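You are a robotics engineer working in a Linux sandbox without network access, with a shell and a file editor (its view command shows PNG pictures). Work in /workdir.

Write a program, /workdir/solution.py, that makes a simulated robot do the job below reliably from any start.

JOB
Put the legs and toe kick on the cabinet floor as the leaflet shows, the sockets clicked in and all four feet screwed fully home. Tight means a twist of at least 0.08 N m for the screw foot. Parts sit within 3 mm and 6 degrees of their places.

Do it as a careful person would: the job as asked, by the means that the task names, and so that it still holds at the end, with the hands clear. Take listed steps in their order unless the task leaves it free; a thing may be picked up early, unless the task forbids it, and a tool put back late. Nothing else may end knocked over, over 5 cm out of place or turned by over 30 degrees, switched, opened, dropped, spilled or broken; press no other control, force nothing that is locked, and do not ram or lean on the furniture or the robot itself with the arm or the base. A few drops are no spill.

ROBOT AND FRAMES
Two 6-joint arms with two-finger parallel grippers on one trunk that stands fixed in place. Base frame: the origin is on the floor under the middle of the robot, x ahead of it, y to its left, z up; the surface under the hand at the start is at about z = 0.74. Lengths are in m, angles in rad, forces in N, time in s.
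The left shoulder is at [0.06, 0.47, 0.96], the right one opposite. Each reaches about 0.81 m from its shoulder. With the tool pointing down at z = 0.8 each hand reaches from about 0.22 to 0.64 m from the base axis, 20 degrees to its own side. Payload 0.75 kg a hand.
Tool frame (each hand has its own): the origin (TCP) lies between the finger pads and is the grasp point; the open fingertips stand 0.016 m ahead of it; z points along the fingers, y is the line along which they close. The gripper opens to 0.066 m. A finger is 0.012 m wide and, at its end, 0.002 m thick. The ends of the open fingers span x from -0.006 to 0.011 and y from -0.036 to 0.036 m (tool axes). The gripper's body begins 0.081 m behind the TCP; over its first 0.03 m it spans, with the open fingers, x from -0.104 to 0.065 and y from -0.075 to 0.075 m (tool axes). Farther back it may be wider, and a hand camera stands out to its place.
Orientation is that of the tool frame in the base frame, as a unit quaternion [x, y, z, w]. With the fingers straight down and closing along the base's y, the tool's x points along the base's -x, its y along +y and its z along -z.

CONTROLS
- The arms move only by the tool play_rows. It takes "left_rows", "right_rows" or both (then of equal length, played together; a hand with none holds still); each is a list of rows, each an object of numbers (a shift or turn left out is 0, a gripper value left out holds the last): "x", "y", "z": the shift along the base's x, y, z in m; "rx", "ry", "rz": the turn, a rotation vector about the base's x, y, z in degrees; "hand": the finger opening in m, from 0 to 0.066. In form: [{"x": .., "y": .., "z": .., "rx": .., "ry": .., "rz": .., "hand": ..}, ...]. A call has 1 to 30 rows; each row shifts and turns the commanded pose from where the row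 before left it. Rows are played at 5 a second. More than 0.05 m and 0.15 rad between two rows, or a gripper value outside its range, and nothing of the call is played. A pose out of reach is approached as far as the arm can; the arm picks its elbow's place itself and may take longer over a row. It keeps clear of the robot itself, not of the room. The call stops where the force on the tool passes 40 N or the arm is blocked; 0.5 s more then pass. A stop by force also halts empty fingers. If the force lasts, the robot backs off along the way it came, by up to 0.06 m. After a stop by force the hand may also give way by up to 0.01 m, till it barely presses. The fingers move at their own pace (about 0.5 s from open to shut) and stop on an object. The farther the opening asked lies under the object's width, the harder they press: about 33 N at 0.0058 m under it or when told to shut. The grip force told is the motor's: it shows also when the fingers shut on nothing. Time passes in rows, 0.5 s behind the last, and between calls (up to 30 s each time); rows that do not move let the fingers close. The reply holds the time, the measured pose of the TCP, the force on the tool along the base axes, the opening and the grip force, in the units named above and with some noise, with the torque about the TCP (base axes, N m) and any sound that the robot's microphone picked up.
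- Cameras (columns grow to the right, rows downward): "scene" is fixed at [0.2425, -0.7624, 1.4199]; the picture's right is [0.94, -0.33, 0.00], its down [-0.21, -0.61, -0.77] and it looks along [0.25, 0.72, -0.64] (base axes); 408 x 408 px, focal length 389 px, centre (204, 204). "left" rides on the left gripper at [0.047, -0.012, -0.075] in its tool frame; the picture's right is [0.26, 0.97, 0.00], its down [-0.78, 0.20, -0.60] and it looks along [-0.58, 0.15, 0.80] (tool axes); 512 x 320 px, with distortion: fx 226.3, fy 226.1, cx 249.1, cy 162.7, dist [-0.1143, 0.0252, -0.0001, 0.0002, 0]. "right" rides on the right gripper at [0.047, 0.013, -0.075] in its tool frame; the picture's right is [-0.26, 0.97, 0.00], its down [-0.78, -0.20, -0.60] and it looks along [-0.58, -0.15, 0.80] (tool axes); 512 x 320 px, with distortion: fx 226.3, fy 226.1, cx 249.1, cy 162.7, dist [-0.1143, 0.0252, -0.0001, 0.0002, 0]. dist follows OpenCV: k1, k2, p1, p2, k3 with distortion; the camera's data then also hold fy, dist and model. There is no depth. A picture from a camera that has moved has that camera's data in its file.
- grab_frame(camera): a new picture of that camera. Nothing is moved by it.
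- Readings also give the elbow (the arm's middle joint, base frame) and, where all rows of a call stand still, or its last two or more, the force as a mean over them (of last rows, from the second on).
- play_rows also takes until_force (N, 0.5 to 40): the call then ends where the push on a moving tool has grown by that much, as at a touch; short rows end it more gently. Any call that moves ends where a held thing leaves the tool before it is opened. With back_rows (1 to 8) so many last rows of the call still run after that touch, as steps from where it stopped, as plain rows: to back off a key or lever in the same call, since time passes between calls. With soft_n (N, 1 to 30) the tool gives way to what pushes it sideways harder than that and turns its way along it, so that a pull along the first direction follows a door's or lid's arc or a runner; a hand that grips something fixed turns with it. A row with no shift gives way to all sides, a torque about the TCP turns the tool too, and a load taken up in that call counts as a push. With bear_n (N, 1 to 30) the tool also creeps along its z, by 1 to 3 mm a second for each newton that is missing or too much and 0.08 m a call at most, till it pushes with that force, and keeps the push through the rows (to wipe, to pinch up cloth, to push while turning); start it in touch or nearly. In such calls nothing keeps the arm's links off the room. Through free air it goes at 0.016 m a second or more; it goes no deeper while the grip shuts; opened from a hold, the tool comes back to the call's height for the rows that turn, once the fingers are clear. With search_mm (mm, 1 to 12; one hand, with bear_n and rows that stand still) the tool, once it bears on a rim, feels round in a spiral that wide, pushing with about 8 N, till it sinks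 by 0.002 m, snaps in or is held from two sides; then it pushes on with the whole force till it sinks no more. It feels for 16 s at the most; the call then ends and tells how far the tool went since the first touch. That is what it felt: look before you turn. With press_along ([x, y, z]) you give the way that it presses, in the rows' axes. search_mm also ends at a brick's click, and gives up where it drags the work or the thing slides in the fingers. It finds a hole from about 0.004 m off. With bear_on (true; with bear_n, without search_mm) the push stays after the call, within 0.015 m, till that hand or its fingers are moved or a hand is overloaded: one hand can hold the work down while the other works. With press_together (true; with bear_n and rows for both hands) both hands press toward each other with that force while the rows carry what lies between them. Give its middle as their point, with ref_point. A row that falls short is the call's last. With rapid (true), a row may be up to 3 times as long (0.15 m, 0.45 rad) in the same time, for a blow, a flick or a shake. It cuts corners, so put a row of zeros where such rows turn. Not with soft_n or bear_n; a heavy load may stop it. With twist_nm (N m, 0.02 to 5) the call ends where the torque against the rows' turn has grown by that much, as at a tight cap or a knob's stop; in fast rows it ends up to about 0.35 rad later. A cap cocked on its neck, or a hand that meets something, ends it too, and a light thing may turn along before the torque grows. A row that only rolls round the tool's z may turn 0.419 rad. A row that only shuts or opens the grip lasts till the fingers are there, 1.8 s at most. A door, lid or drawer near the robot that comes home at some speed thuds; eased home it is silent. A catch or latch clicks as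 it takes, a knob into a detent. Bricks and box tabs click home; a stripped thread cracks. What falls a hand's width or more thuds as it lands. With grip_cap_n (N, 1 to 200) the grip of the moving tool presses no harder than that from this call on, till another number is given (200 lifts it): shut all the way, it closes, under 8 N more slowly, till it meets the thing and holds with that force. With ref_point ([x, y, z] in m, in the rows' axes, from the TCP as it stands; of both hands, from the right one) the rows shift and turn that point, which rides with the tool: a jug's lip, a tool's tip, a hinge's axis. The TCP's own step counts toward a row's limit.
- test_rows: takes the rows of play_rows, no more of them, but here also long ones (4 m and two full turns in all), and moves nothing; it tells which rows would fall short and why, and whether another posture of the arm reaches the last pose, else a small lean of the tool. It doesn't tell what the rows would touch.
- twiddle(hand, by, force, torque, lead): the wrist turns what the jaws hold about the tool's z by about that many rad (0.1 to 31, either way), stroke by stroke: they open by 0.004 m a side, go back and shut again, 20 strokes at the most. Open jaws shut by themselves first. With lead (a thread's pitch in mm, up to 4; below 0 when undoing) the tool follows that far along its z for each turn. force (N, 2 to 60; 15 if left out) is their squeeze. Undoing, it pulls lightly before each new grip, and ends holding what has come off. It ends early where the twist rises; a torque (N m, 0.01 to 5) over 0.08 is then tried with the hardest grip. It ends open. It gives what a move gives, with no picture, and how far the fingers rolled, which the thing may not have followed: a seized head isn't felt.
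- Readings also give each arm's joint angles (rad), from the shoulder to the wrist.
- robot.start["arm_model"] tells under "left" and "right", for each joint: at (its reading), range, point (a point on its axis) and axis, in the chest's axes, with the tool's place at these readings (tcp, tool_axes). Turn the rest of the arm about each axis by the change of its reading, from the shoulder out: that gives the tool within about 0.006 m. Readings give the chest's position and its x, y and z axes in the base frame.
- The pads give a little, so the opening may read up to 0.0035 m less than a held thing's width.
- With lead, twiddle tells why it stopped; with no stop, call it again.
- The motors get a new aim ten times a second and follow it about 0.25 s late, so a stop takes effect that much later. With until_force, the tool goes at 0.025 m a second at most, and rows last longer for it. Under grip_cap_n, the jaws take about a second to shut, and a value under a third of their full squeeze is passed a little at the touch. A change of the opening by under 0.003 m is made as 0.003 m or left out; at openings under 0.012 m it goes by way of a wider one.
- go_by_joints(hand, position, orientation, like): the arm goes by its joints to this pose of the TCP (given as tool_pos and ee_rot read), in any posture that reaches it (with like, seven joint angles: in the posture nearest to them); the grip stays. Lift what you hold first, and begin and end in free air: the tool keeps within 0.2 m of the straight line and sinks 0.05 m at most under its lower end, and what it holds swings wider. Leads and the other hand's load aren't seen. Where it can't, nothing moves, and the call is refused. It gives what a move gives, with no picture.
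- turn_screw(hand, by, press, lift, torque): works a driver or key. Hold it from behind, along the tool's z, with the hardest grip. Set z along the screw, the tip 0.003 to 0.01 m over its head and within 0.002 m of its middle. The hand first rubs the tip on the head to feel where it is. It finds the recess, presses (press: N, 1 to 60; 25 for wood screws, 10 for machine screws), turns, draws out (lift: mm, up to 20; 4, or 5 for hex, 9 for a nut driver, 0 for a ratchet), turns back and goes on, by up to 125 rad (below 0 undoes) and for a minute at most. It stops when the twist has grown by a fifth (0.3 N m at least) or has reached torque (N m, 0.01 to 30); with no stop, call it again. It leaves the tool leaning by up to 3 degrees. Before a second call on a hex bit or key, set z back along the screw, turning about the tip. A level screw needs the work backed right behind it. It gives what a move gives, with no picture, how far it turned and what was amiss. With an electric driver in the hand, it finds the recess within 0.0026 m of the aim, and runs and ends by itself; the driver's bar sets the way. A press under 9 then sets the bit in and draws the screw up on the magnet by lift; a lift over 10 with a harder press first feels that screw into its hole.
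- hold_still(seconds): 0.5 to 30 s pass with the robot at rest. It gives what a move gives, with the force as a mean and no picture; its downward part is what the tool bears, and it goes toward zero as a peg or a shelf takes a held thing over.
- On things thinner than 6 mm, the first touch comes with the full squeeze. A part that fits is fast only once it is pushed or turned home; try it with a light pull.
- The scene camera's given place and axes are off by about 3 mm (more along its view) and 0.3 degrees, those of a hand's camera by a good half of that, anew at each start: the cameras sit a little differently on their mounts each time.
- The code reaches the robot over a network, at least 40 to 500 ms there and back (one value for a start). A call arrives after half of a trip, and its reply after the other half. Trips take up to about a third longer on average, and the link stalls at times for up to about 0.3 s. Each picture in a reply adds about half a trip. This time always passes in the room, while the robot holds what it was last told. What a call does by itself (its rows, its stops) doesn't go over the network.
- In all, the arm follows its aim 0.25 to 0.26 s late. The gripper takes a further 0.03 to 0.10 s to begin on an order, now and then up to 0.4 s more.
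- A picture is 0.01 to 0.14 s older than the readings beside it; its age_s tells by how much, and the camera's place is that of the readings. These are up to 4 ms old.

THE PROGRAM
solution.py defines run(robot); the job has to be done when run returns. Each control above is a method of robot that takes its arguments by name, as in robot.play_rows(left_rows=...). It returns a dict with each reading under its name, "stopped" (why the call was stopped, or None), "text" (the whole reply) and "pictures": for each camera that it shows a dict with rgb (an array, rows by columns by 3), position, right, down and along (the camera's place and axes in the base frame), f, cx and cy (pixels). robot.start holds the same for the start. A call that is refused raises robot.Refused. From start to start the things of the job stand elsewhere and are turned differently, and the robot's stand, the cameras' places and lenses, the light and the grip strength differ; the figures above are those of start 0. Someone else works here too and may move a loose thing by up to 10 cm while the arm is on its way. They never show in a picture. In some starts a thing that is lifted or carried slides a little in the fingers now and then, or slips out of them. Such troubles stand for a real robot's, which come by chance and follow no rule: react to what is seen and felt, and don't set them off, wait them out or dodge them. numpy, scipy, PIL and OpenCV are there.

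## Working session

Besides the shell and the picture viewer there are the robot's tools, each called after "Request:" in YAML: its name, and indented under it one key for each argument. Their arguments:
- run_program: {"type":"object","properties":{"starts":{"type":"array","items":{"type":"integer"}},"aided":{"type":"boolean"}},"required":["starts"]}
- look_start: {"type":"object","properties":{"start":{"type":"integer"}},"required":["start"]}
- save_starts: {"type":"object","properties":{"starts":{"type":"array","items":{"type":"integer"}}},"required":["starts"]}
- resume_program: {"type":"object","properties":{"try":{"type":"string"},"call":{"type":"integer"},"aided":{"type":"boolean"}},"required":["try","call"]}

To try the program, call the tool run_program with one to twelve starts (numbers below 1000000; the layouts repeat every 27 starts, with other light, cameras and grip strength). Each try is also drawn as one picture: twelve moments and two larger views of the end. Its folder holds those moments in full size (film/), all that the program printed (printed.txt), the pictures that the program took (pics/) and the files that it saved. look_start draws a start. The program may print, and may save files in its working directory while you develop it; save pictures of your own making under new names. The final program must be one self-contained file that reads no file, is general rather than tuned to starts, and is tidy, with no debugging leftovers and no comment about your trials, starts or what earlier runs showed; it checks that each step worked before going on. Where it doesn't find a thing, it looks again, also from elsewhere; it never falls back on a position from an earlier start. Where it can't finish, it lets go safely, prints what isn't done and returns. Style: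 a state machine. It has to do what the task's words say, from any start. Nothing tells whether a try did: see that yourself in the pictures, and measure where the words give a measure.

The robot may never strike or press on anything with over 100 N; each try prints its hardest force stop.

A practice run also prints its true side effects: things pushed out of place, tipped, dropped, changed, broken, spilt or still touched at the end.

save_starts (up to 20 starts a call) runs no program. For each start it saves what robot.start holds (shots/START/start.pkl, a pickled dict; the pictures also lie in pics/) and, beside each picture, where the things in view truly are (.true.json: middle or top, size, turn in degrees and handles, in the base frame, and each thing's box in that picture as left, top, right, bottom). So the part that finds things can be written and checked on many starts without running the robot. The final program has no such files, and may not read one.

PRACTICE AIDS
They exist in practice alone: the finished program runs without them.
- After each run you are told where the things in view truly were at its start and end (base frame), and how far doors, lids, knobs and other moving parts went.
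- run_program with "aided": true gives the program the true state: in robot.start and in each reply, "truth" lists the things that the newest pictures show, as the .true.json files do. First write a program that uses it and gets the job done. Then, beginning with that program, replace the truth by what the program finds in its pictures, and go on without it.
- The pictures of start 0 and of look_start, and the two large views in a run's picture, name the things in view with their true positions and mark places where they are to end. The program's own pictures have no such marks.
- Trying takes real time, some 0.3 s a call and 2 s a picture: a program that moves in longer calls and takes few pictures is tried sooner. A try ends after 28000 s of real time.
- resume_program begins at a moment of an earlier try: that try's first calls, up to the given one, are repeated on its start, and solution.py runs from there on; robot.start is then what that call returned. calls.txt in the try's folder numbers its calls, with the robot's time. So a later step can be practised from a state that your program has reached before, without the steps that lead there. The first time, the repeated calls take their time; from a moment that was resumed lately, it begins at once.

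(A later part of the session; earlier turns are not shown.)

```bash
cd /workdir; cat src/40*
```

```text
# ---------------------------------------------------------------- arms

UPPER_ARM, ELBOW_SET = np.hypot(0.05955, 0.3), np.arctan2(0.05955, 0.3)
FOREARM, WRIST_TO_TCP = 0.3, 0.1997
JOINT_LOW = np.array([-2.9, -1.2, 0.42, -2.9, -1.7, -2.95])
JOINT_HIGH = np.array([2.9, 1.19, 2.9, 2.9, 2.1, 2.95])
# With the elbow straighter than this, the joints' friction reads as a force that stops the arm.
ELBOW_AT_WORK, ELBOW_ON_THE_WAY = 0.68, 0.8
STIFFNESS = np.array([32, 200, 170, 7.8, 28, 7.8])
RELUCTANCE = np.array([0.05, 0.1, 0.04, 0.03, 0.03, 0.01])
QUIVER = 0.001 * UP    # a row that shifts this little makes the arm take up small turns in full
OPEN = 0.066
# How far the true arm may differ from its readings: joint zeros, bending under its own weight,
# link lengths, lean and place of the shoulder, place and aim of the camera.
ERROR_SPREAD = np.repeat([0.02, 0.05, 0.02, 0.01, 0.003, 0.006, 0.006, 0.002, 0.005], [3, 3, 2, 2, 2, 2, 3, 3, 3])


def weight_on(q):
    """Measures of the gravity torque on the second to fifth joint."""
    upper, fore = q[1] + ELBOW_SET, q[1] + q[2]
    hand = np.cos(q[4]) * np.sin(fore) + np.sin(q[4]) * np.cos(q[3]) * np.cos(fore)
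    elbow = 1.27 * FOREARM * np.sin(fore) + 0.054 * hand
    return np.array([2.05 * UPPER_ARM * np.sin(upper) + elbow, elbow,
                     -np.sin(q[3]) * np.sin(q[4]) * np.sin(fore),
                     np.cos(q[4]) * np.cos(q[3]) * np.sin(fore) + np.sin(q[4]) * np.cos(fore)])


def sag(q):
    """How far the joints hang beyond their aim."""
    return np.array([0, 0.005 + 0.026 * weight_on(q)[0], 0.006, 0, 0, 0])


def stiction(q):
    """How far the aim must lead a joint before it moves."""
    return np.array([0.003, 0.008 + 0.014 * weight_on(q)[0], 0.006, 0.003, 0.003, 0.004])


class Chain:
    """Kinematics of one arm, from its joint readings to its tool, with a set of errors."""

    def __init__(self, side, errors=0 * ERROR_SPREAD):
        self.errors = errors
        self.shoulder = Pose(errors[14:17] + [0.06, 0.47 * side, 0.96], matrix_of([*errors[12:14], 0]))
        self.upper, self.fore = UPPER_ARM + errors[10], FOREARM + errors[11]

    def bend(self, q):
        return self.errors[:6] + np.r_[0, self.errors[6:10] * (weight_on(q) - [0.6, 0.35, 0, 0]), 0]

    def pose(self, q):
        q = q + self.bend(q)
        upper, fore = (rot_z(q[0]) @ rot_y(q[1] + angle) for angle in (ELBOW_SET, q[2]))
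        hand = fore @ rot_z(q[3]) @ rot_y(q[4]) @ rot_z(q[5])
        return self.shoulder @ Pose((self.upper * upper + self.fore * fore + WRIST_TO_TCP * hand)[:, 2], hand)

    def solve(self, pose):
        """Joint readings for a tool pose, elbow up; a stretched arm if it is too far."""
        pose = self.shoulder.inverse @ pose
        wrist = pose @ [0, 0, -WRIST_TO_TCP]
        cosine = (wrist @ wrist - self.upper ** 2 - self.fore ** 2) / (2 * self.upper * self.fore)
        elbow = np.arccos(np.clip(cosine, -1, 1))
        upper = (np.arctan2(length(wrist[:2]), wrist[2])
                 - np.arctan2(self.fore * np.sin(elbow), self.upper + self.fore * np.cos(elbow)))
        swing = np.arctan2(wrist[1], wrist[0])
        hand = (rot_z(swing) @ rot_y(upper + elbow)).T @ pose.R
        q = np.array([swing, upper - ELBOW_SET, elbow + ELBOW_SET, np.arctan2(hand[1, 2], hand[0, 2]),
                      np.arccos(np.clip(hand[2, 2], -1, 1)), np.arctan2(hand[2, 1], -hand[2, 0])])
        return q - self.bend(q - self.bend(q))

    def joints(self, pose, elbow=0.0):
        """As solve, but None where the arm cannot take that pose with its elbow bent so far."""
        q = self.solve(pose)
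        return q if np.all((q > JOINT_LOW) & (q < JOINT_HIGH)) and q[2] > elbow else None

    def slopes(self, q, tip=Pose([0, 0, 0])):
        """How a frame on the tool shifts and turns with each joint."""
        here = self.pose(q) @ tip
        return np.array([here.way_to(self.pose(q + 1e-4 * d) @ tip) / 1e-4 for d in np.eye(6)]).T


def camera_pose(picture):
    axes = np.array([picture["right"], picture["down"], picture["along"]], float).T
    return Pose(picture["position"], Rotation.from_matrix(axes).as_matrix())


class Arm:
    """One arm: its readings, and moves that allow for the sag and friction of its joints."""

    def __init__(self, robot, name):
        self.robot, self.name = robot, name
        self.side = 1 if name == "left" else -1
        self.ideal = self.chain = Chain(self.side)
        self.heard, self.mat = "", None
        self.carried = None  # a Thing whose pose is in the tool frame
        self.note(robot.start)
        self.mount = self.ideal.pose(self.q).inverse @ camera_pose(robot.start["pictures"][name])
        self.aim, self.lead = self.q - sag(self.q), np.zeros(6)

    def note(self, reply):
        self.q = self.ideal.solve(Pose(reply[self.name + "_tool_pos"],
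                                       Rotation.from_quat(reply[self.name + "_ee_rot"]).as_matrix()))
        self.opening = reply[self.name + "_opening"]
        self.force = np.array(reply.get(self.name + "_mean force", reply[self.name + "_contact_force"]))
        self.heard += " ".join(line for line in reply["text"].split("\n") if "heard" in line)

    @property
    def pose(self):
        return self.chain.pose(self.q)

    def camera_on(self, chain):
        """The camera's pose in the tool frame."""
        return self.mount.nudged(chain.errors[17:])

    def stance(self, place, tilt=0.0):
        """Tool pose at a place, fingers down but tilted away from the shoulder."""
        away = place - self.chain.shoulder.p
        return Pose(place, rot_z(np.arctan2(away[1], away[0])) @ rot_y(-tilt) @ DOWN)

    def viewpoint(self, target, height, tilt, spin, lean=0):
        """A tool pose at a height from which the camera sees a spot of the table past the fingers.

        The angles are in degrees and mirrored for the right arm; the tilt grows until the arm reaches.
        """
        target = np.array([*target[:2], TABLE])
        for angle in np.radians(np.arange(tilt, 70, 5)):
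            R = self.stance(target, angle).R @ rot_x(np.radians(lean * self.side)) @ rot_z(np.radians(-spin * self.side))
            eye, sight = R @ self.mount.p, R @ self.mount.R @ [0, -0.3, 1]
            pose = Pose(target - eye - sight * (TABLE - height - eye[2]) / sight[2], R)
            if self.chain.joints(pose, ELBOW_ON_THE_WAY) is not None:
                return pose
        return None

    def engage(self):
        """Command a known pose, which all later rows count from."""
        self.aim, self.lead = self.q - sag(self.q), np.zeros(6)
        pose = self.ideal.pose(self.aim)
        self.note(self.robot.go_by_joints(hand=self.name, position=pose.p.tolist(),
                                          orientation=Rotation.from_matrix(pose.R).as_quat().tolist()))

    def play(self, aims, hand=None, rest=0, **options):
        """Command these joint aims one after another; returns why that was stopped, if it was."""
        steps, last = [], self.aim
        for aim in aims:
            way = self.ideal.pose(last).way_to(self.ideal.pose(aim))
            turn = 0.13 if abs(aim - last)[:5].any() else 0.3
            count = 1 + int(max(length(way[:3]) / 0.04, length(way[3:]) / turn, abs(aim - last).max() / turn))
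            steps += list(np.linspace(last, aim, count + 1)[1:])
            last = aim
        if rest:
            steps += [self.ideal.solve(self.ideal.pose(last).shifted(QUIVER))] + [last] * rest
        for first in range(0, len(steps), 30):
            rows = []
            for aim in steps[first:first + 30]:
                way = self.ideal.pose(self.aim).way_to(self.ideal.pose(aim))
                rows.append(dict(zip(("x", "y", "z", "rx", "ry", "rz"), np.r_[way[:3], np.degrees(way[3:])].tolist())))
                self.lead = np.clip(self.lead + aim + sag(aim) - self.aim - sag(self.aim), -stiction(aim), stiction(aim))
                self.aim = aim
            if hand is not None:
                rows[0]["hand"] = float(hand)
            reply = self.robot.play_rows(**{self.name + "_rows": rows}, **options)
            self.note(reply)
            if reply["stopped"]:
                self.aim, self.lead = self.q.copy(), np.zeros(6)
            if self.carried and self.opening < self.carried.shape.grip_width - 0.006:
                lost, self.carried = self.carried, None
                raise Trouble(f"the {lost.shape.name} slipped out of the {self.name} hand")
            if reply["stopped"]:
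                return reply["stopped"]
        return None

    def follow(self, path, **options):
        """Bring the joints themselves along a path, by aims that lead them."""
        aims, last, aim, lead = [], self.q, self.aim, self.lead
        for q in path:
            moves = abs(q - last) > 0.0015
            needed = np.where(moves, np.sign(q - last) * stiction(q), lead)
            aim = aim + (q - last) * moves + 0.85 * (needed - lead) - (sag(q) - sag(last))
            aims.append(aim)
            last, lead = np.where(moves, q, last), needed
        stopped = self.play(aims, **options)
        if not stopped:
            self.lead = lead
        return stopped

    def line(self, start, goal, step=0.02):
        """Joint path for a straight way of the tool, or None if part of it is out of reach."""
        way = start.way_to(goal)
        count = 1 + int(max(length(way[:3]) / step, length(way[3:]) / 0.12))
        path = [self.chain.joints(start.nudged(way * (i + 1) / count)) for i in range(count)]
        return None if any(q is None for q in path) else path

    def move(self, goal, step=0.02, **options):
        path = self.line(self.pose, goal, step)
        if path is None:
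            raise Trouble(f"the {self.name} arm does not reach a pose")
        return self.follow(path, **options)

    def settle(self, goal, tip=(0, 0, 0), within=0.0012, tries=4):
        """Correct until a tip on the tool is where the goal puts it; returns the miss.

        The joints do not take small steps well, so a slight lean is accepted to spare them.
        """
        tip = Pose(tip)
        weights = np.array([1, 1, 0.4] + [0.04 + 0.4 * length(tip.p[:2])] * 3)
        for left in range(tries, -1, -1):
            miss = weights * (self.pose @ tip).way_to(goal @ tip)
            if length(miss) < within or not left:
                return length(miss)
            slopes = weights[:, None] * self.chain.slopes(self.q, tip)
            step = np.linalg.solve(slopes.T @ slopes + np.diag(RELUCTANCE ** 2), slopes.T @ miss)
            self.follow([self.q + step], rest=1)

    def lower(self, goal, tip, stride=0.005):
        """Steer a tip straight down, step by step, until it is held up; returns the height that is left."""
        def height():
            return (self.pose @ tip - goal @ tip)[2]

        while (before := height()) > 0.0015:
            step = min(stride, before + 0.001)
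            R = self.pose.nudged(0.3 * self.pose.way_to(goal)).R
            if self.move(Pose(goal @ tip + (before - step) * UP - R @ tip, R), step=0.003, rest=1):
                break
            if before - height() < 0.25 * step:
                break
        return height()

    def set_fingers(self, opening):
        self.play([], hand=opening, rest=3)

    def press(self, force):
        """Press straight down with about this force, from where the tool is; 0 eases off."""
        give = -self.chain.slopes(self.q)[2] / STIFFNESS
        lead = np.sign(give * force) * stiction(self.q) * (abs(give) > 2e-4)
        return self.play([self.q - sag(self.q) + give * force + lead], rest=2)

    def roll(self, angle):
        """Turn the last joint alone to this reading."""
        return self.play([np.r_[self.aim[:5], angle]])

    def turn_pressing(self, force, rolls, twist):
        """Keep up a push along the fingers while the last joint goes through these readings, or until it meets a twist."""
        return self.press(0.7 * force) or self.play([self.aim] * 3 + [np.r_[self.aim[:5], roll] for roll in rolls],
                                                    bear_n=force, twist_nm=twist)
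```

```bash
cd /workdir; cat src/50* src/55*
```

```text
# ---------------------------------------------------------------- seeing

MAT_SPOTS = lattice(np.arange(0.27, 0.75, 0.012), np.arange(-0.56, 0.56, 0.012), [TABLE])
FREE_TWISTS = np.eye(6)
LEVEL_TWISTS = FREE_TWISTS[[0, 1, 5]]


def ramp(value, low, high):
    return np.clip((value - low) / (high - low), 0, 1)


def sample(image, pixels):
    """Values of an image between its pixels; NaN outside of it."""
    where = np.clip(pixels, -9, 9999).astype(np.float32).reshape(-1, 1, 2)
    parts = [cv2.remap(image, where[i:i + 30000], None, cv2.INTER_LINEAR, borderValue=(np.nan,) * 4)
             for i in range(0, len(where), 30000)]
    return np.concatenate(parts or [np.zeros(0)]).reshape(pixels.shape[:-1] + image.shape[2:])


class View:
    """A hand camera's picture, its colours taken relative to those of the table's mat."""

    def __init__(self, arm, picture):
        self.arm = arm
        self.q = arm.ideal.solve(camera_pose(picture) @ arm.mount.inverse)
        self.focal = np.array([picture["f"], picture["fy"]])
        self.centre = np.array([picture["cx"], picture["cy"]]) - 0.5
        self.distortion = picture["dist"][:2]
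        self.colour = cv2.GaussianBlur(picture["rgb"].astype(np.float32), (0, 0), 0.7)
        self.update()
        self.fingers = np.zeros(self.colour.shape[:2], np.uint8)
        for piece in fingers(arm.opening):
            self.paint(self.fingers, self.tool @ piece.skin)
        self.colour /= self.mat_colour()

    def update(self):
        self.tool = self.arm.chain.pose(self.q)
        self.pose = self.tool @ self.arm.camera_on(self.arm.chain)

    def mat_colour(self):
        """The mat is the least red of the bright things on the table; its hue is steady for a camera."""
        spots = sample(self.hiding(self.colour), self.pixels(MAT_SPOTS)) + 0.01
        spots = spots[~np.isnan(spots[:, 0])]
        if self.arm.mat is None:
            spots = spots[spots[:, 1] > 0.35 * np.percentile(spots[:, 1], 85)]
            redness = spots[:, 0] / spots[:, 1]
            self.arm.mat = np.median(spots[redness < np.percentile(redness, 8) + 0.05], 0)
        spots = spots / self.arm.mat
        spots = spots[(abs(spots / spots[:, 1:2] - 1).max(1) < 0.04) & (spots[:, 1] > 0.6)]
        return self.arm.mat * (np.median(spots, 0) if len(spots) > 15 else 1)

    def bent(self, flat):
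        square = (flat ** 2).sum(-1, keepdims=True)
        return flat * (1 + self.distortion[0] * square + self.distortion[1] * square ** 2) * self.focal + self.centre

    def flat(self, points):
        local = self.pose.inverse @ points
        return local[..., :2] / np.maximum(local[..., 2:], 1e-3)

    def pixels(self, points):
        return self.bent(self.flat(points))

    def paint(self, mask, points):
        """Fill in the convex hull of some points."""
        points = points[(points - self.pose.p) @ self.pose.R[:, 2] > 0.004]
        if len(points) > 2:
            hull = cv2.convexHull(self.flat(points).astype(np.float32))[:, 0]
            rim = np.linspace(hull, np.roll(hull, -1, 0), 12, axis=1).reshape(-1, 2)
            cv2.fillPoly(mask, [np.clip(self.bent(rim), -5000, 5000).round().astype(np.int32)], 1)

    def cover(self, thing):
        """Count a thing in the hand as one of the fingers."""
        for piece in thing.shape.pieces:
            self.paint(self.fingers, thing.pose @ piece.skin)

    def hiding(self, image, things=()):
        """The image with NaN where the fingers or these things are."""
        mask = self.fingers.copy()
        for thing in things:
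            for piece in thing.shape.pieces:
                self.paint(mask, thing.pose @ piece.skin)
        image = image.astype(np.float32)
        image[cv2.dilate(mask, np.ones((7, 7), np.uint8)) > 0] = np.nan
        return image


def find_edges(view, image, points, normals, reach):
    """Search across predicted edge points for the steepest outward fall of an image.

    Returns the offsets in pixels, how sure each one is (0 to 1, NaN if hidden) and pixels per metre.
    """
    pixels = view.pixels(points)
    direction = (view.pixels(points + 1e-4 * normals) - pixels) / 1e-4
    offsets = np.arange(-reach - 1, reach + 1.1, 0.5)
    profile = sample(image, pixels[:, None] + offsets[:, None] * unit(direction)[:, None])
    fall, offsets = profile[:, :-2] - profile[:, 2:], offsets[1:-1]
    if fall.ndim == 3:
        fall = length(fall)
    hidden = np.isnan(fall[:, len(offsets) // 2])
    peaks = (fall[:, 1:-1] >= fall[:, :-2]) & (fall[:, 1:-1] > fall[:, 2:])
    merit = np.where(peaks, fall[:, 1:-1], 0) * np.exp(-0.5 * (offsets[1:-1] / reach) ** 2)
    rows, best = np.arange(len(points)), merit.argmax(1)
    before, peak, after = (np.nan_to_num(fall[rows, best + i]) for i in range(3))
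    found = offsets[best + 1] + np.clip(0.25 * (before - after) / np.minimum(before - 2 * peak + after, -1e-9), -1, 1)
    sure = ramp(peak, 0.015, 0.06) * peaks[rows, best]
    return found, np.where(hidden, np.nan, sure), np.maximum(length(direction), 1)


class Fit:
    """Moves a shape along some twists until its outline lies on the edges in the pictures.

    pose is the result, information its inverse covariance from the pictures alone, count the
    number of outline points that were found and share their part of all that were in sight.
    """

    def __init__(self, shape, pose, views, images, twists, spread, reaches):
        self.pose, moved, prior = pose, np.zeros(len(twists)), np.diag(1 / np.square(spread))
        for reach in reaches:
            slopes, offsets, sure = self.measure(shape, views, images, reach)
            slopes, weights, step = slopes @ twists.T, sure, 0 * moved
            for width in max(reach / 4, 0.4) * np.array([3, 2, 1, 1]):
                weights = sure / (width ** 2 + (offsets - slopes @ step) ** 2)
                self.information = slopes.T @ (slopes * weights[:, None])
                step = np.linalg.solve(self.information + prior, slopes.T @ (weights * offsets) - prior @ moved)
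            self.pose, moved = self.pose.nudged(step @ twists), moved + step
        self.count = sure[abs(offsets - slopes @ step) < 1].sum()
        self.share = self.count / max(len(sure), 1)

    def measure(self, shape, views, images, reach):
        found = []
        for view, image in zip(views, images):
            points, normals = shape.outline(self.pose.inverse @ view.pose.p)
            points, normals = self.pose @ points, normals @ self.pose.R.T
            blur = max(shape.ribs * view.focal[0] / length(self.pose @ (shape.height * UP) - view.pose.p), 1)
            offsets, sure, scale = find_edges(view, image, points, normals, round(reach * blur ** 0.7))
            slopes = np.c_[normals, np.cross(points - self.pose.p, normals)] * scale[:, None]
            found.append(np.c_[slopes / blur, offsets / blur, sure][~np.isnan(sure)])
        found = np.vstack(found)
        return found[:, :6], found[:, 6], found[:, 7]


def mean_seen(values, least=1):
    """Mean over the first axis of the values that are not NaN; NaN if there are too few."""
    seen = (~np.isnan(values)).sum(0)
    return np.where(seen >= least, np.nansum(values, 0) / np.maximum(seen, 1), np.nan)


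def woodiness(colour):
    return ramp(colour[..., 0], 1.5, 1.8) * ramp(colour[..., 0] / (colour[..., 2] + 0.01), 1.15, 1.3)


def spot_floor(views):
    """Rough pose of the floor, by matching its shape to the wood seen from above."""
    cell = 0.004
    xs, ys = np.arange(0.1, 0.8, cell), np.arange(-0.5, 0.5, cell)
    spots = lattice(xs, ys, [TABLE + FLOOR_THICKNESS])
    wood = mean_seen(np.array([sample(v.hiding(woodiness(v.colour)), v.pixels(spots)) for v in views]))
    wood = np.nan_to_num(2 * wood - 1).reshape(len(xs), len(ys)).astype(np.float32)
    near = lattice(*[np.arange(-54, 55) * cell] * 2, [0])
    best = (-np.inf, None)
    for yaw in np.radians(np.arange(0, 360, 3)):
        local = near @ rot_z(yaw)
        beyond = (abs(local) - FLOOR_HALF)[:, :2].max(1)
        pattern = np.select([length(local[:, None] - HOLES).min(1) < HOLE_RADIUS, beyond < -0.02, beyond < 0, beyond < 0.02],
                            [-1, 0.3, 1, -1]).reshape(109, 109)
        score = cv2.filter2D(wood, -1, pattern.astype(np.float32), borderType=cv2.BORDER_CONSTANT)
        if score.max() > best[0]:
            best = (score.max(), upright(*spots[score.argmax(), :2], yaw=yaw))
    return best[1]


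def fit_floor(view, guess, others=(), spread=(0.01, 0.01, 0.01, 0.03, 0.03, 0.03), reaches=(12, 8, 5, 3, 2, 2)):
    """The floor's pose as it appears to one camera, which also takes up that arm's errors."""
    image = view.hiding(np.minimum(view.colour[..., 0], 3), others)
    return Fit(FLOOR, guess, [view], [image], FREE_TWISTS, spread, reaches)


def calibrate(arms, sightings, floor):
    """Give the arms the errors that best explain (view, floor fit) pairs; returns the floor's pose."""
    jitter = np.diag(np.repeat([0.0003, 0.0012], 3) ** 2)
    records = [(view, view.pose.inverse @ fit.pose,
                np.linalg.cholesky(np.linalg.inv(4 * np.linalg.inv(fit.information) + jitter)).T) for view, fit in sightings]

    def unpack(values):
        errors = values[3:].reshape(len(arms), -1) * ERROR_SPREAD
        return floor.nudged(0.01 * values[:3] @ LEVEL_TWISTS), {a: Chain(a.side, e) for a, e in zip(arms, errors)}

    def misfit(values):
        pose, chains = unpack(values)
        misses = [weight @ pose.way_to(chains[v.arm].pose(v.q) @ v.arm.camera_on(chains[v.arm]) @ seen)
                  for v, seen, weight in records]
        return np.r_[values[3:], np.concatenate([miss / (1 + miss @ miss / 50) ** 0.25 for miss in misses])]

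    start = np.concatenate([np.zeros(3)] + [arm.chain.errors / ERROR_SPREAD for arm in arms])
    floor, chains = unpack(least_squares(misfit, start, ftol=1e-4, max_nfev=8).x)
    for arm in arms:
        arm.chain = chains[arm]
    return floor


def likeness(shape, colour):
    """How much each pixel looks like that shape's material, from 0 to 1."""
    green = colour[..., 1] + 0.01
    red, blue = colour[..., 0] / green, colour[..., 2] / green
    if shape is KICK:
        return ramp(red, 1.16, 1.24) * ramp(-blue, -0.95, -0.89) * ramp(-green, -1.5, -1.3)
    if shape is FOOT:
        return ramp(blue, 1.025, 1.075) * ramp(green, 0.55, 0.7) * ramp(-green, -1.75, -1.5)
    return ramp(-green, -0.68, -0.52)


def contrast(shape, colour):
    """An image that falls where the shape's outline is crossed outward."""
    if shape is KICK:
        return colour * [1, 1, 1.5]
    if shape is FOOT:
        return 4 * (colour @ [-0.25, -0.45, 1]) / np.sqrt(np.maximum(colour[..., 1], 0.3))
    return -colour.mean(-1)


def part_scores(shape, views, others, spots):
    """For each spot, how well the pictures show the part standing there."""
    inside = np.vstack([piece.middle + circle(8) * (piece.radius - 0.003) + z * UP for piece in shape.pieces
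                        if piece.radius > 0.015 for z in np.array([-1, 1]) * (piece.half - 0.002)])
    widest = max(shape.pieces, key=lambda piece: piece.radius)
    levels = widest.middle + np.linspace(-0.8, 0.8, 3)[:, None] * widest.half * UP
    images = [view.hiding(likeness(shape, view.colour), others) for view in views]
    middle = mean_seen(np.array([sample(image, view.pixels(spots + widest.middle)) for view, image in zip(views, images)]))
    likely, scores, weights = spots[middle > 0.4], [], []
    for view, image in zip(views, images):
        aside = unit(np.cross(UP, likely - view.pose.p))[:, None] * (widest.radius + 0.005)
        outside = np.concatenate([levels + aside, levels - aside], 1)
        within, beyond = (sample(image, view.pixels(likely[:, None] + probes)).T for probes in (inside, outside))
        scores.append(mean_seen(within, len(inside) * 0.6) ** 2 - 0.7 * mean_seen(beyond, 2))
        weights.append(1 / length(likely - view.pose.p) ** 2)
    result = np.zeros(len(spots))
    weights = np.where(np.isnan(scores), 0, weights)
    result[middle > 0.4] = np.nansum(weights * scores, 0) / (weights.sum(0) + 1)
    return result


def fit_part(shape, guess, views, others=(), spread=(0.005, 0.005, 0.001), reaches=(5, 3, 2)):
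    images = [view.hiding(contrast(shape, view.colour), others) for view in views]
    return Fit(shape, guess, views, images, FREE_TWISTS[:3], spread, reaches)


def spot_parts(shape, views, others, spots, count):
    """Up to count parts of one kind that stand at any of these spots."""
    scores, found = part_scores(shape, views, others, spots), []
    while len(found) < count and scores.max() > 0.45:
        best = spots[scores.argmax()]
        fit = fit_part(shape, Pose(best), views, others)
        if fit.share > 0.38:
            found.append(Thing(shape, fit.pose))
        scores[length(spots - best) < 0.035] = 0
    return found


def fit_kick(guess, views, others=(), twists=LEVEL_TWISTS, spread=(0.01, 0.01, 0.05), reaches=(8, 5, 3, 2, 2)):
    images = [view.hiding(contrast(KICK, view.colour), others) for view in views]
    return Fit(KICK, guess, views, images, twists, spread, reaches)


def fit_held_kick(views, tool, guess, others):
    """The carried toe kick, which may have swung between the pads."""
    fits = [fit_kick(tool @ Pose([0, 0, 0], rot_y(swing)) @ tool.inverse @ guess, views, others, FREE_TWISTS,
                     (0.004, 0.004, 0.004, 0.03, 0.03, 0.02)) for swing in (0, 0.08, -0.08, 0.16, -0.16)]
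    return max(fits, key=lambda fit: fit.count)


def spot_kick(views, others=()):
    """Rough pose of the standing toe kick: a thin brown wall, with white rings on one side."""
    cell = 0.004
    xs, ys = np.arange(0.2, 0.8, cell), np.arange(-0.62, 0.62, cell)
    spots = lattice(xs, ys, [TABLE])
    brown = []
    for view in views:
        image = view.hiding(likeness(KICK, view.colour), others)
        brown.append(np.min([sample(image, view.pixels(spots + z * UP)) for z in (0.03, 0.078)], 0))
    brown = np.nan_to_num(mean_seen(np.array(brown)) ** 2).reshape(len(xs), len(ys)).astype(np.float32)
    near = lattice(*[np.arange(-45, 46) * cell] * 2, [0])
    best = (-np.inf, None)
    for yaw in np.radians(np.arange(0, 180, 2)):
        beyond = (abs(near @ rot_z(yaw)) - KICK.pieces[0].half)[:, :2].max(1)
        pattern = np.select([beyond < 0, beyond < 0.016], [1, -0.2]).reshape(91, 91) / (beyond < 0).sum()
        score = cv2.filter2D(brown, -1, pattern.astype(np.float32), borderType=cv2.BORDER_CONSTANT)
        if score.max() > best[0]:
            best = (score.max(), upright(*spots[score.argmax()], yaw=yaw))
    rims = np.vstack([[x, RING_OFFSET, RING_HIGH] + 0.0195 * circle(16) for x in HOLES[:2, 0]])

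    def whiteness(pose):
        colours = np.vstack([sample(view.hiding(view.colour, others), view.pixels(pose @ rims)) for view in views])
        return np.nansum(ramp(colours[:, 2], 1.2, 1.6))

    fits = [fit_kick(best[1] @ Pose([0, 0, 0], rot_z(turn)), views, others) for turn in (0, np.pi)]
    fit = max(fits, key=lambda fit: whiteness(fit.pose))
    return fit.pose if fit.share > 0.5 and whiteness(fit.pose) > 10 else None


def fit_carried(view, carried):
    """Where a part sits between the pads, in the tool frame; it may have slid or turned there."""
    x, y, z = view.tool.R.T
    image = view.hiding(contrast(carried.shape, view.colour))
    best = None
    for slide, turn in product((0, 0.006, 0.012, -0.006), (0, 0.15, -0.15, 0.3, -0.3)):
        guess = view.tool @ Pose([0, 0, slide], rot_y(turn)) @ carried.pose
        twists = np.array([[*axis, 0, 0, 0] for axis in (x, y, z)]
                          + [[*np.cross(axis, guess.p - view.tool.p), *axis] for axis in (x, y)])
        fit = Fit(carried.shape, guess, [view], [image], twists, (0.002, 0.001, 0.002, 0.01, 0.03), (10, 6, 4, 2, 2))
        if best is None or fit.share > best.share + 0.05:
            best = fit
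        if best.share > 0.75:
            break
    return view.tool.inverse @ best.pose if best.share > 0.35 else None
```

```bash
cd /workdir; cat src/60*
```

```text
# ---------------------------------------------------------------- planning

HOVER = 0.055          # how far the hand stands back from a grasp to look at it
EASY_REACH = 0.555     # from the shoulder, for work with the fingers straight down
LEAST_GAP = 0.006
OVER_PARTS = TABLE + 0.125   # an empty hand at this height clears any standing part, known or not
KICK_OPENING = 0.036
TURNS = np.radians(np.arange(0, 360, 15))


class Scene:
    """What is known to be where."""

    def __init__(self):
        self.floor = self.kick = self.rack = None
        self.loose = []
        self.placed = set()       # (part, hole) that are in their place
        self.turned = [0.0] * 4   # how far each foot has been screwed
        self.tight = set()        # holes whose foot is tight
        self.kick_hung = False

    def seat(self, part, hole):
        """Where a part sits over a hole, in the floor's frame."""
        sunk = THREAD_LENGTH * min(self.turned[hole] / THREAD_TURN, 1) if part is FOOT else 0
        return Pose(HOLES[hole] + (SEAT_HEIGHT[part] - sunk) * UP)

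    def mounted(self, part, hole):
        return Thing(part, self.floor.pose @ self.seat(part, hole))

    def built(self, but_hole=None):
        """All that is on the floor already."""
        things = [self.mounted(*key) for key in sorted(self.placed, key=lambda key: (key[0].name, key[1]))
                  if key[1] != but_hole]
        return things + [Thing(KICK, self.floor.pose @ KICK_SEAT)] * self.kick_hung

    def movable(self, but=None):
        return [thing for thing in self.loose + [self.kick] if thing is not None and thing is not but]

    def things(self, but=None, but_hole=None):
        return [self.floor] + self.built(but_hole) + self.movable(but)

    def open_holes(self, part):
        return [hole for hole in range(4) if (part, hole) not in self.placed]


def gap(points, things):
    """The least distance from these points to the table and the things."""
    points = points.reshape(-1, 3)
    least, points = points[:, 2].min() - TABLE, points[points[:, 2] < TABLE + 0.17]
    for thing in things:
        near = points[length(points[:, :2] - thing.pose.p[:2]) < thing.shape.radius + 0.04]
        least = min(least, thing.distance(near).min(initial=0.04))
    return least


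def backed(tool, distance=HOVER):
    return tool @ Pose([0, 0, -distance])


def reach_to(arm, points):
    return length((points - arm.chain.shoulder.p)[..., :2])


def opening_for(shape):
    return KICK_OPENING if shape is KICK else OPEN


def effort(arm, tool, opening, things, rise):
    """How awkward it is to come to a tool pose, along the fingers and from above; inf if impossible."""
    joints = [arm.chain.joints(tool, ELBOW_AT_WORK)]
    if joints[0] is None:
        return np.inf
    poses = [tool, backed(tool, HOVER / 2), backed(tool), tool.shifted(rise * UP)]
    joints += [arm.chain.joints(pose) for pose in poses[2:]]
    if any(q is None for q in joints) or min(q[4] for q in joints) < 0.25:
        return np.inf
    room = gap(np.array([pose @ hand_shape(opening).skin for pose in poses]), things)
    if room < LEAST_GAP:
        return np.inf
    q = joints[0]
    return 5 * max(0.9 - q[2], 0) + 0.3 * abs(q[3]) + 0.1 * abs(q[5]) + 100 * max(0.018 - room, 0)


def part_grasp(part, tilt=0.0):
    """A tool pose in the part's frame, the fingers tilted from its axis about their closing line."""
    return Pose(part.grip_height * UP, rot_y(-tilt) @ DOWN)


def best_turn(arm, place, grasp, things, rise=0.02, facing=None):
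    """(effort, tool pose) for the best turn of a grasp about a round part's axis.

    facing is the side on which the camera is best placed.
    """
    options = []
    for turn in TURNS:
        tool = place @ Pose([0, 0, 0], rot_z(turn)) @ grasp
        cost = effort(arm, tool, OPEN, things, rise)
        options.append((cost + (0 if facing is None else 1 - facing @ tool.R[:, 0]), tool))
    return min(options, key=lambda option: option[0])


def part_picks(arms, thing, things):
    """Ways to take a standing part, as (arm, tool pose), the steepest first."""
    for tilt in np.radians([0, 15, 25, 35, 45, 55, 62]):
        for arm in sorted(arms, key=lambda arm: reach_to(arm, thing.pose.p)):
            cost, tool = best_turn(arm, thing.pose, part_grasp(thing.shape, tilt), things)
            if cost < np.inf:
                yield arm, tool


def resting_places(scene, things):
    """Spots on the table or the floor where a small part can stand with room around it."""
    spots = lattice(np.arange(0.27, 0.59, 0.015), np.arange(-0.51, 0.52, 0.015), [TABLE])
    local = scene.floor.pose.inverse @ spots
    beyond = (abs(local) - FLOOR_HALF)[:, :2].max(1)
    on_floor = (beyond < -0.025) & (length(local[:, None] - HOLES).min(1) > 0.05)
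    spots[on_floor, 2] += FLOOR_THICKNESS
    spots = spots[on_floor | (beyond > 0.045)]
    for thing in things + [scene.rack]:
        if thing is not scene.floor:
            spots = spots[np.min([thing.distance(spots + z * UP) for z in (0.002, 0.03)], 0) > 0.045]
    return spots


def plan_rest(scene, arm, thing, grasp, taker, toward, keep_out=()):
    """Where an arm should stand a part so that the taker can grasp it from straight above."""
    things = scene.things(but=thing)
    spots = resting_places(scene, things + list(keep_out))
    spots = spots[(reach_to(taker, spots) < EASY_REACH) & (reach_to(arm, spots) < EASY_REACH + 0.2 * np.sin(
        np.arccos(abs(grasp.R[2, 2]))))]
    strain = sum(4 * abs(reach_to(a, spots) - 0.5) for a in {arm, taker})
    for spot in spots[np.argsort(length(spots - toward) + strain)][:25]:
        cost, tool = best_turn(arm, Pose(spot), grasp, things)
        if cost < 1.5 and best_turn(taker, Pose(spot), part_grasp(thing.shape), things)[0] < 1.5:
            return tool
    return None


def plan_move(scene, arms, thing, taker=None, toward=None, keep_out=()):
    """(arm, tool pose to pick, tool pose to set down) that bring a part within the taker's easy reach."""
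    for arm, pick in islice(part_picks(arms, thing, scene.things(but=thing)), 4):
        rest = plan_rest(scene, arm, thing, thing.pose.inverse @ pick, taker or arm,
                         thing.pose.p if toward is None else toward, keep_out)
        if rest is not None:
            return arm, pick, rest
    return None


def in_the_way(scene, arms, thing):
    """The loose things that keep the hands from a part, and the room that a hand needs there."""
    for arm, tool in part_picks(arms, thing, [scene.floor] + scene.built()):
        hands = [Thing(hand_shape(OPEN), pose) for pose in (tool, backed(tool))]
        points = np.array([hand.skin for hand in hands])
        room = Thing(Shape("room", [Box(points.min((0, 1)), points.max((0, 1)))]), Pose([0, 0, 0]))
        return [other for other in scene.movable(but=thing) if gap(points, [other]) < LEAST_GAP], [room]
    return [], []


def worst_reach(arms, floor):
    return np.min([reach_to(arm, floor @ HOLES) for arm in arms], 0).max()


def floor_way(start, goal):
    """Poses of the floor on its way to a goal: first slid, then turned."""
    way = start.way_to(goal)
    slides = np.linspace(0, 1, 2 + int(length(way[:3]) / 0.01))[1:]
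    turns = np.linspace(0, 1, 2 + int(length(way[3:]) / 0.05))[1:]
    return [start.nudged(way * np.repeat([a, b], 3)) for a, b in [(a, 0) for a in slides] + [(1, b) for b in turns]]


def plan_floor(scene, arms):
    """(way, things that block it) to a pose of the floor where all of its holes are in easy reach."""
    start, options = scene.floor.pose, []
    for x, y, lean, yaw in product(np.arange(0.35, 0.42, 0.01), np.arange(-0.08, 0.081, 0.01),
                                   np.radians([-10, -5, 0, 5, 10]), (-np.pi / 2, np.pi / 2)):
        goal = upright(x, y, yaw=yaw + lean)
        reach, turn = worst_reach(arms, goal), abs(wrap(goal.yaw - start.yaw))
        if reach < EASY_REACH - 0.005:
            options.append((40 * max(reach - 0.53, 0) + 2 * length(goal.p - start.p) + turn + abs(lean) + (yaw > 0), goal))
    standing = [thing for thing in scene.movable() if thing.pose.p[2] < TABLE + 0.009] + [scene.rack]
    needed = [min(scene.floor.distance(thing.skin).min() - 0.002, 0.02) for thing in standing]
    best = (np.inf, None, None)
    for cost, goal in sorted(options, key=lambda option: option[0]):
        if cost >= best[0]:
            break
        way = floor_way(start, goal)
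        blockers = [thing for thing, least in zip(standing, needed)
                    if FLOOR.distance(np.array([pose.inverse @ thing.skin for pose in way])).min() < least]
        if scene.rack not in blockers and cost + 0.6 * len(blockers) < best[0]:
            best = (cost + 0.6 * len(blockers), way, blockers)
    return best[1:]


def plan_handle(scene, arms, way):
    """(arm, hole, grasp in the floor's frame) of a socket by which the floor can be led along a way."""
    options = []
    for arm, hole, turn in product(arms, range(4), TURNS):
        if (SOCKET, hole) in scene.placed:
            grasp = scene.seat(SOCKET, hole) @ Pose([0, 0, 0], rot_z(turn)) @ part_grasp(SOCKET)
            costs = [effort(arm, scene.floor.pose @ grasp, OPEN, scene.things(but_hole=hole), 0)]
            costs += [effort(arm, pose @ grasp, OPEN, scene.movable(), 0) for pose in way[::-3]]
            if max(costs) < np.inf:
                rolls = [arm.chain.solve(pose @ grasp)[5] for pose in [scene.floor.pose] + way]
                if abs(np.diff(rolls)).max() < 1:
                    options.append((max(costs) + 1 - unit(HOLES[hole]) @ grasp.R[:, 0], arm, hole, grasp))
    return min(options, key=lambda option: option[0])[1:] if options else None


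def kick_grasp(along, tilt, flip=0.0, lean=0.0):
    """A tool pose on the board's top edge: tilted in the board's plane, leaning out of it."""
    return Pose([along, 0, KICK.height - 0.012], rot_x(lean) @ rot_y(-tilt) @ rot_z(flip) @ DOWN)


def kick_effort(arm, pose, grasp, things, rise):
    rings = Thing(Shape("rings", KICK.pieces[1:]), pose)
    tool = pose @ grasp
    body = tool @ np.vstack([piece.skin for piece in hand_shape(KICK_OPENING).pieces[4:]])
    if arm.chain.joints(tool) is None or gap(body, [Thing(KICK, pose)]) < LEAST_GAP:
        return np.inf
    return effort(arm, tool, KICK_OPENING, things + [rings], rise)


def hanging_grasps(scene, arms):
    """(effort, arm, grasp) for the balanced grasps by which the toe kick can be lowered over the legs."""
    seat, things = scene.floor.pose @ KICK_SEAT, scene.things(but=scene.kick)
    options = [(kick_effort(arm, seat, grasp, things, 0.075) + abs(tilt), arm, grasp) for arm in arms
               for tilt, flip in product(np.radians(np.arange(-40, 41, 10)), (0, np.pi))
               for grasp in [kick_grasp(0, tilt, flip)]]
    return sorted([option for option in options if option[0] < np.inf], key=lambda option: option[0])


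def plan_hanging(scene, grasps, pose):
    """The best of these (effort, arm, grasp) that also takes the toe kick from a pose."""
    things = scene.things(but=scene.kick)
    options = [(cost + kick_effort(arm, pose, grasp, things, 0.04), arm, grasp) for cost, arm, grasp in grasps]
    return min([option for option in options if option[0] < 3], key=lambda option: option[0], default=None)


def plan_kick_move(scene, arms, grasps, keep_out=()):
    """(arm, grasp, grasp once shut, resting pose, things in the way) to stand the toe kick where it can be taken by its middle."""
    kick, fixed, picks = scene.kick, [scene.floor] + scene.built(), []
    for arm, along, tilt, flip, lean in product(arms, (0, -0.03, 0.03, -0.06, 0.06, -0.14, 0.14),
                                                np.radians(np.arange(-60, 61, 10)), (0, np.pi),
                                                np.radians([0, -8, 8, -16, 16, -24, 24])):
        grasp = kick_grasp(along, tilt, flip, lean)
        cost = kick_effort(arm, kick.pose, grasp, fixed + scene.loose, 0.03)
        if cost < np.inf:
            picks.append((cost + 12 * abs(along) + abs(tilt) + 8 * abs(lean), arm, grasp, kick_grasp(along, tilt, flip)))
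    picks = sorted(picks, key=lambda pick: pick[0])[:4]
    options = []
    for x, y, yaw in product(np.arange(0.28, 0.6, 0.015), np.arange(-0.45, 0.46, 0.03), TURNS):
        pose = upright(x, y, yaw=yaw)
        ends = pose @ KICK.skin[[0, len(KICK.pieces[0].skin) - 1]]
        reach = min(reach_to(arm, pose.p) for arm in arms)
        if ends[:, 0].min() > 0.24 and ends[:, 0].max() < 0.64 and abs(ends[:, 1]).max() < 0.57 and reach < 0.66:
            options.append((3 * length(pose.p - kick.pose.p) + 0.4 * abs(wrap(yaw - kick.pose.yaw))
                            + 8 * max(reach - 0.55, 0), pose))
    best = (np.inf,)
    for cost, pose in sorted(options, key=lambda option: option[0]):
        if cost >= best[0]:
            break
        skin = pose @ KICK.skin
        if min(thing.distance(skin).min() for thing in [scene.floor, scene.rack, *keep_out]) < 0.016:
            continue
        blockers = [thing for thing in scene.loose if thing.distance(skin).min() < 0.02]
        others = fixed + [thing for thing in scene.loose if thing not in blockers]
        cost += 1.5 * len(blockers)
        if cost >= best[0] or min(thing.distance(skin).min() for thing in fixed) < 0.016:
            continue
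        setting = [(extra - picks[0][0] + kick_effort(arm, pose, held, others, 0.06), arm, grasp, held)
                   for extra, arm, grasp, held in picks]
        extra, arm, grasp, held = min(setting, key=lambda option: option[0], default=(np.inf,) * 4)
        if cost + extra < best[0]:
            cost += extra + min([more + kick_effort(taker, pose, final, others, 0.04) for more, taker, final in grasps],
                                default=0)
            if cost < best[0]:
                best = (cost, arm, grasp, held, pose, blockers)
    return best[1:] or None


def watching_posts(scene, arm):
    """Two tool poses, on the arm's own side of the floor, from which its camera sees the front legs."""
    middle, posts = scene.floor.pose @ HOLES[:2].mean(0), []
    for bearing in np.radians([65, 115]):
        away = np.array([np.cos(bearing), arm.side * np.sin(bearing), 0])
        place = middle * [1, 1, 0] + 0.25 * away + 0.98 * UP
        posts.append(Pose(place, rot_z(np.arctan2(-away[1], -away[0])) @ rot_y(-0.55) @ DOWN))
    return posts


def route(arm, goal, body, things, margin):
    """Joint paths (up, across, down) that take the hand and its load to a goal, as low as is clear."""
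    start, chain = arm.pose, arm.chain

    def raised(pose, z):
        inward = unit((chain.shoulder.p - pose.p) * [1, 1, 0])
        for pull in np.arange(0, 0.15, 0.005):
            higher = pose.shifted(max(z - pose.p[2], 0) * UP + pull * inward)
            if chain.joints(higher, ELBOW_ON_THE_WAY) is not None:
                return higher
        return pose

    def room(path):
        return gap(np.array([chain.pose(q) @ body for q in path]), things)

    def shaft(low, high):
        return [chain.solve(low.nudged(low.way_to(high) * t)) for t in np.linspace(0, 1, 2 + int(length(high.p - low.p) / 0.02))]

    best = (-np.inf, None)
    for z in np.arange(min(start.p[2], goal.p[2]) if arm.carried else OVER_PARTS, 1.07, 0.012):
        up, down = shaft(start, raised(start, z)), shaft(goal, raised(goal, z))[::-1]
        level = list(np.linspace(up[-1], down[0], 2 + int(abs(down[0] - up[-1]).max() / 0.05)))
        spare = min(room(level) - margin, room(up) - min(margin, room(up[:1]) - 0.003),
                    room(down) - min(margin, room(down[-1:]) - 0.003))
        best = max(best, (spare, up[1:] + up[-1:] * 2 + level[1:] + level[-1:] * 2 + down[1:]), key=lambda b: b[0])
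        if spare >= 0:
            break
    if best[0] < LEAST_GAP - margin:
        raise Trouble(f"the {arm.name} hand has no clear way")
    return best[1]
```

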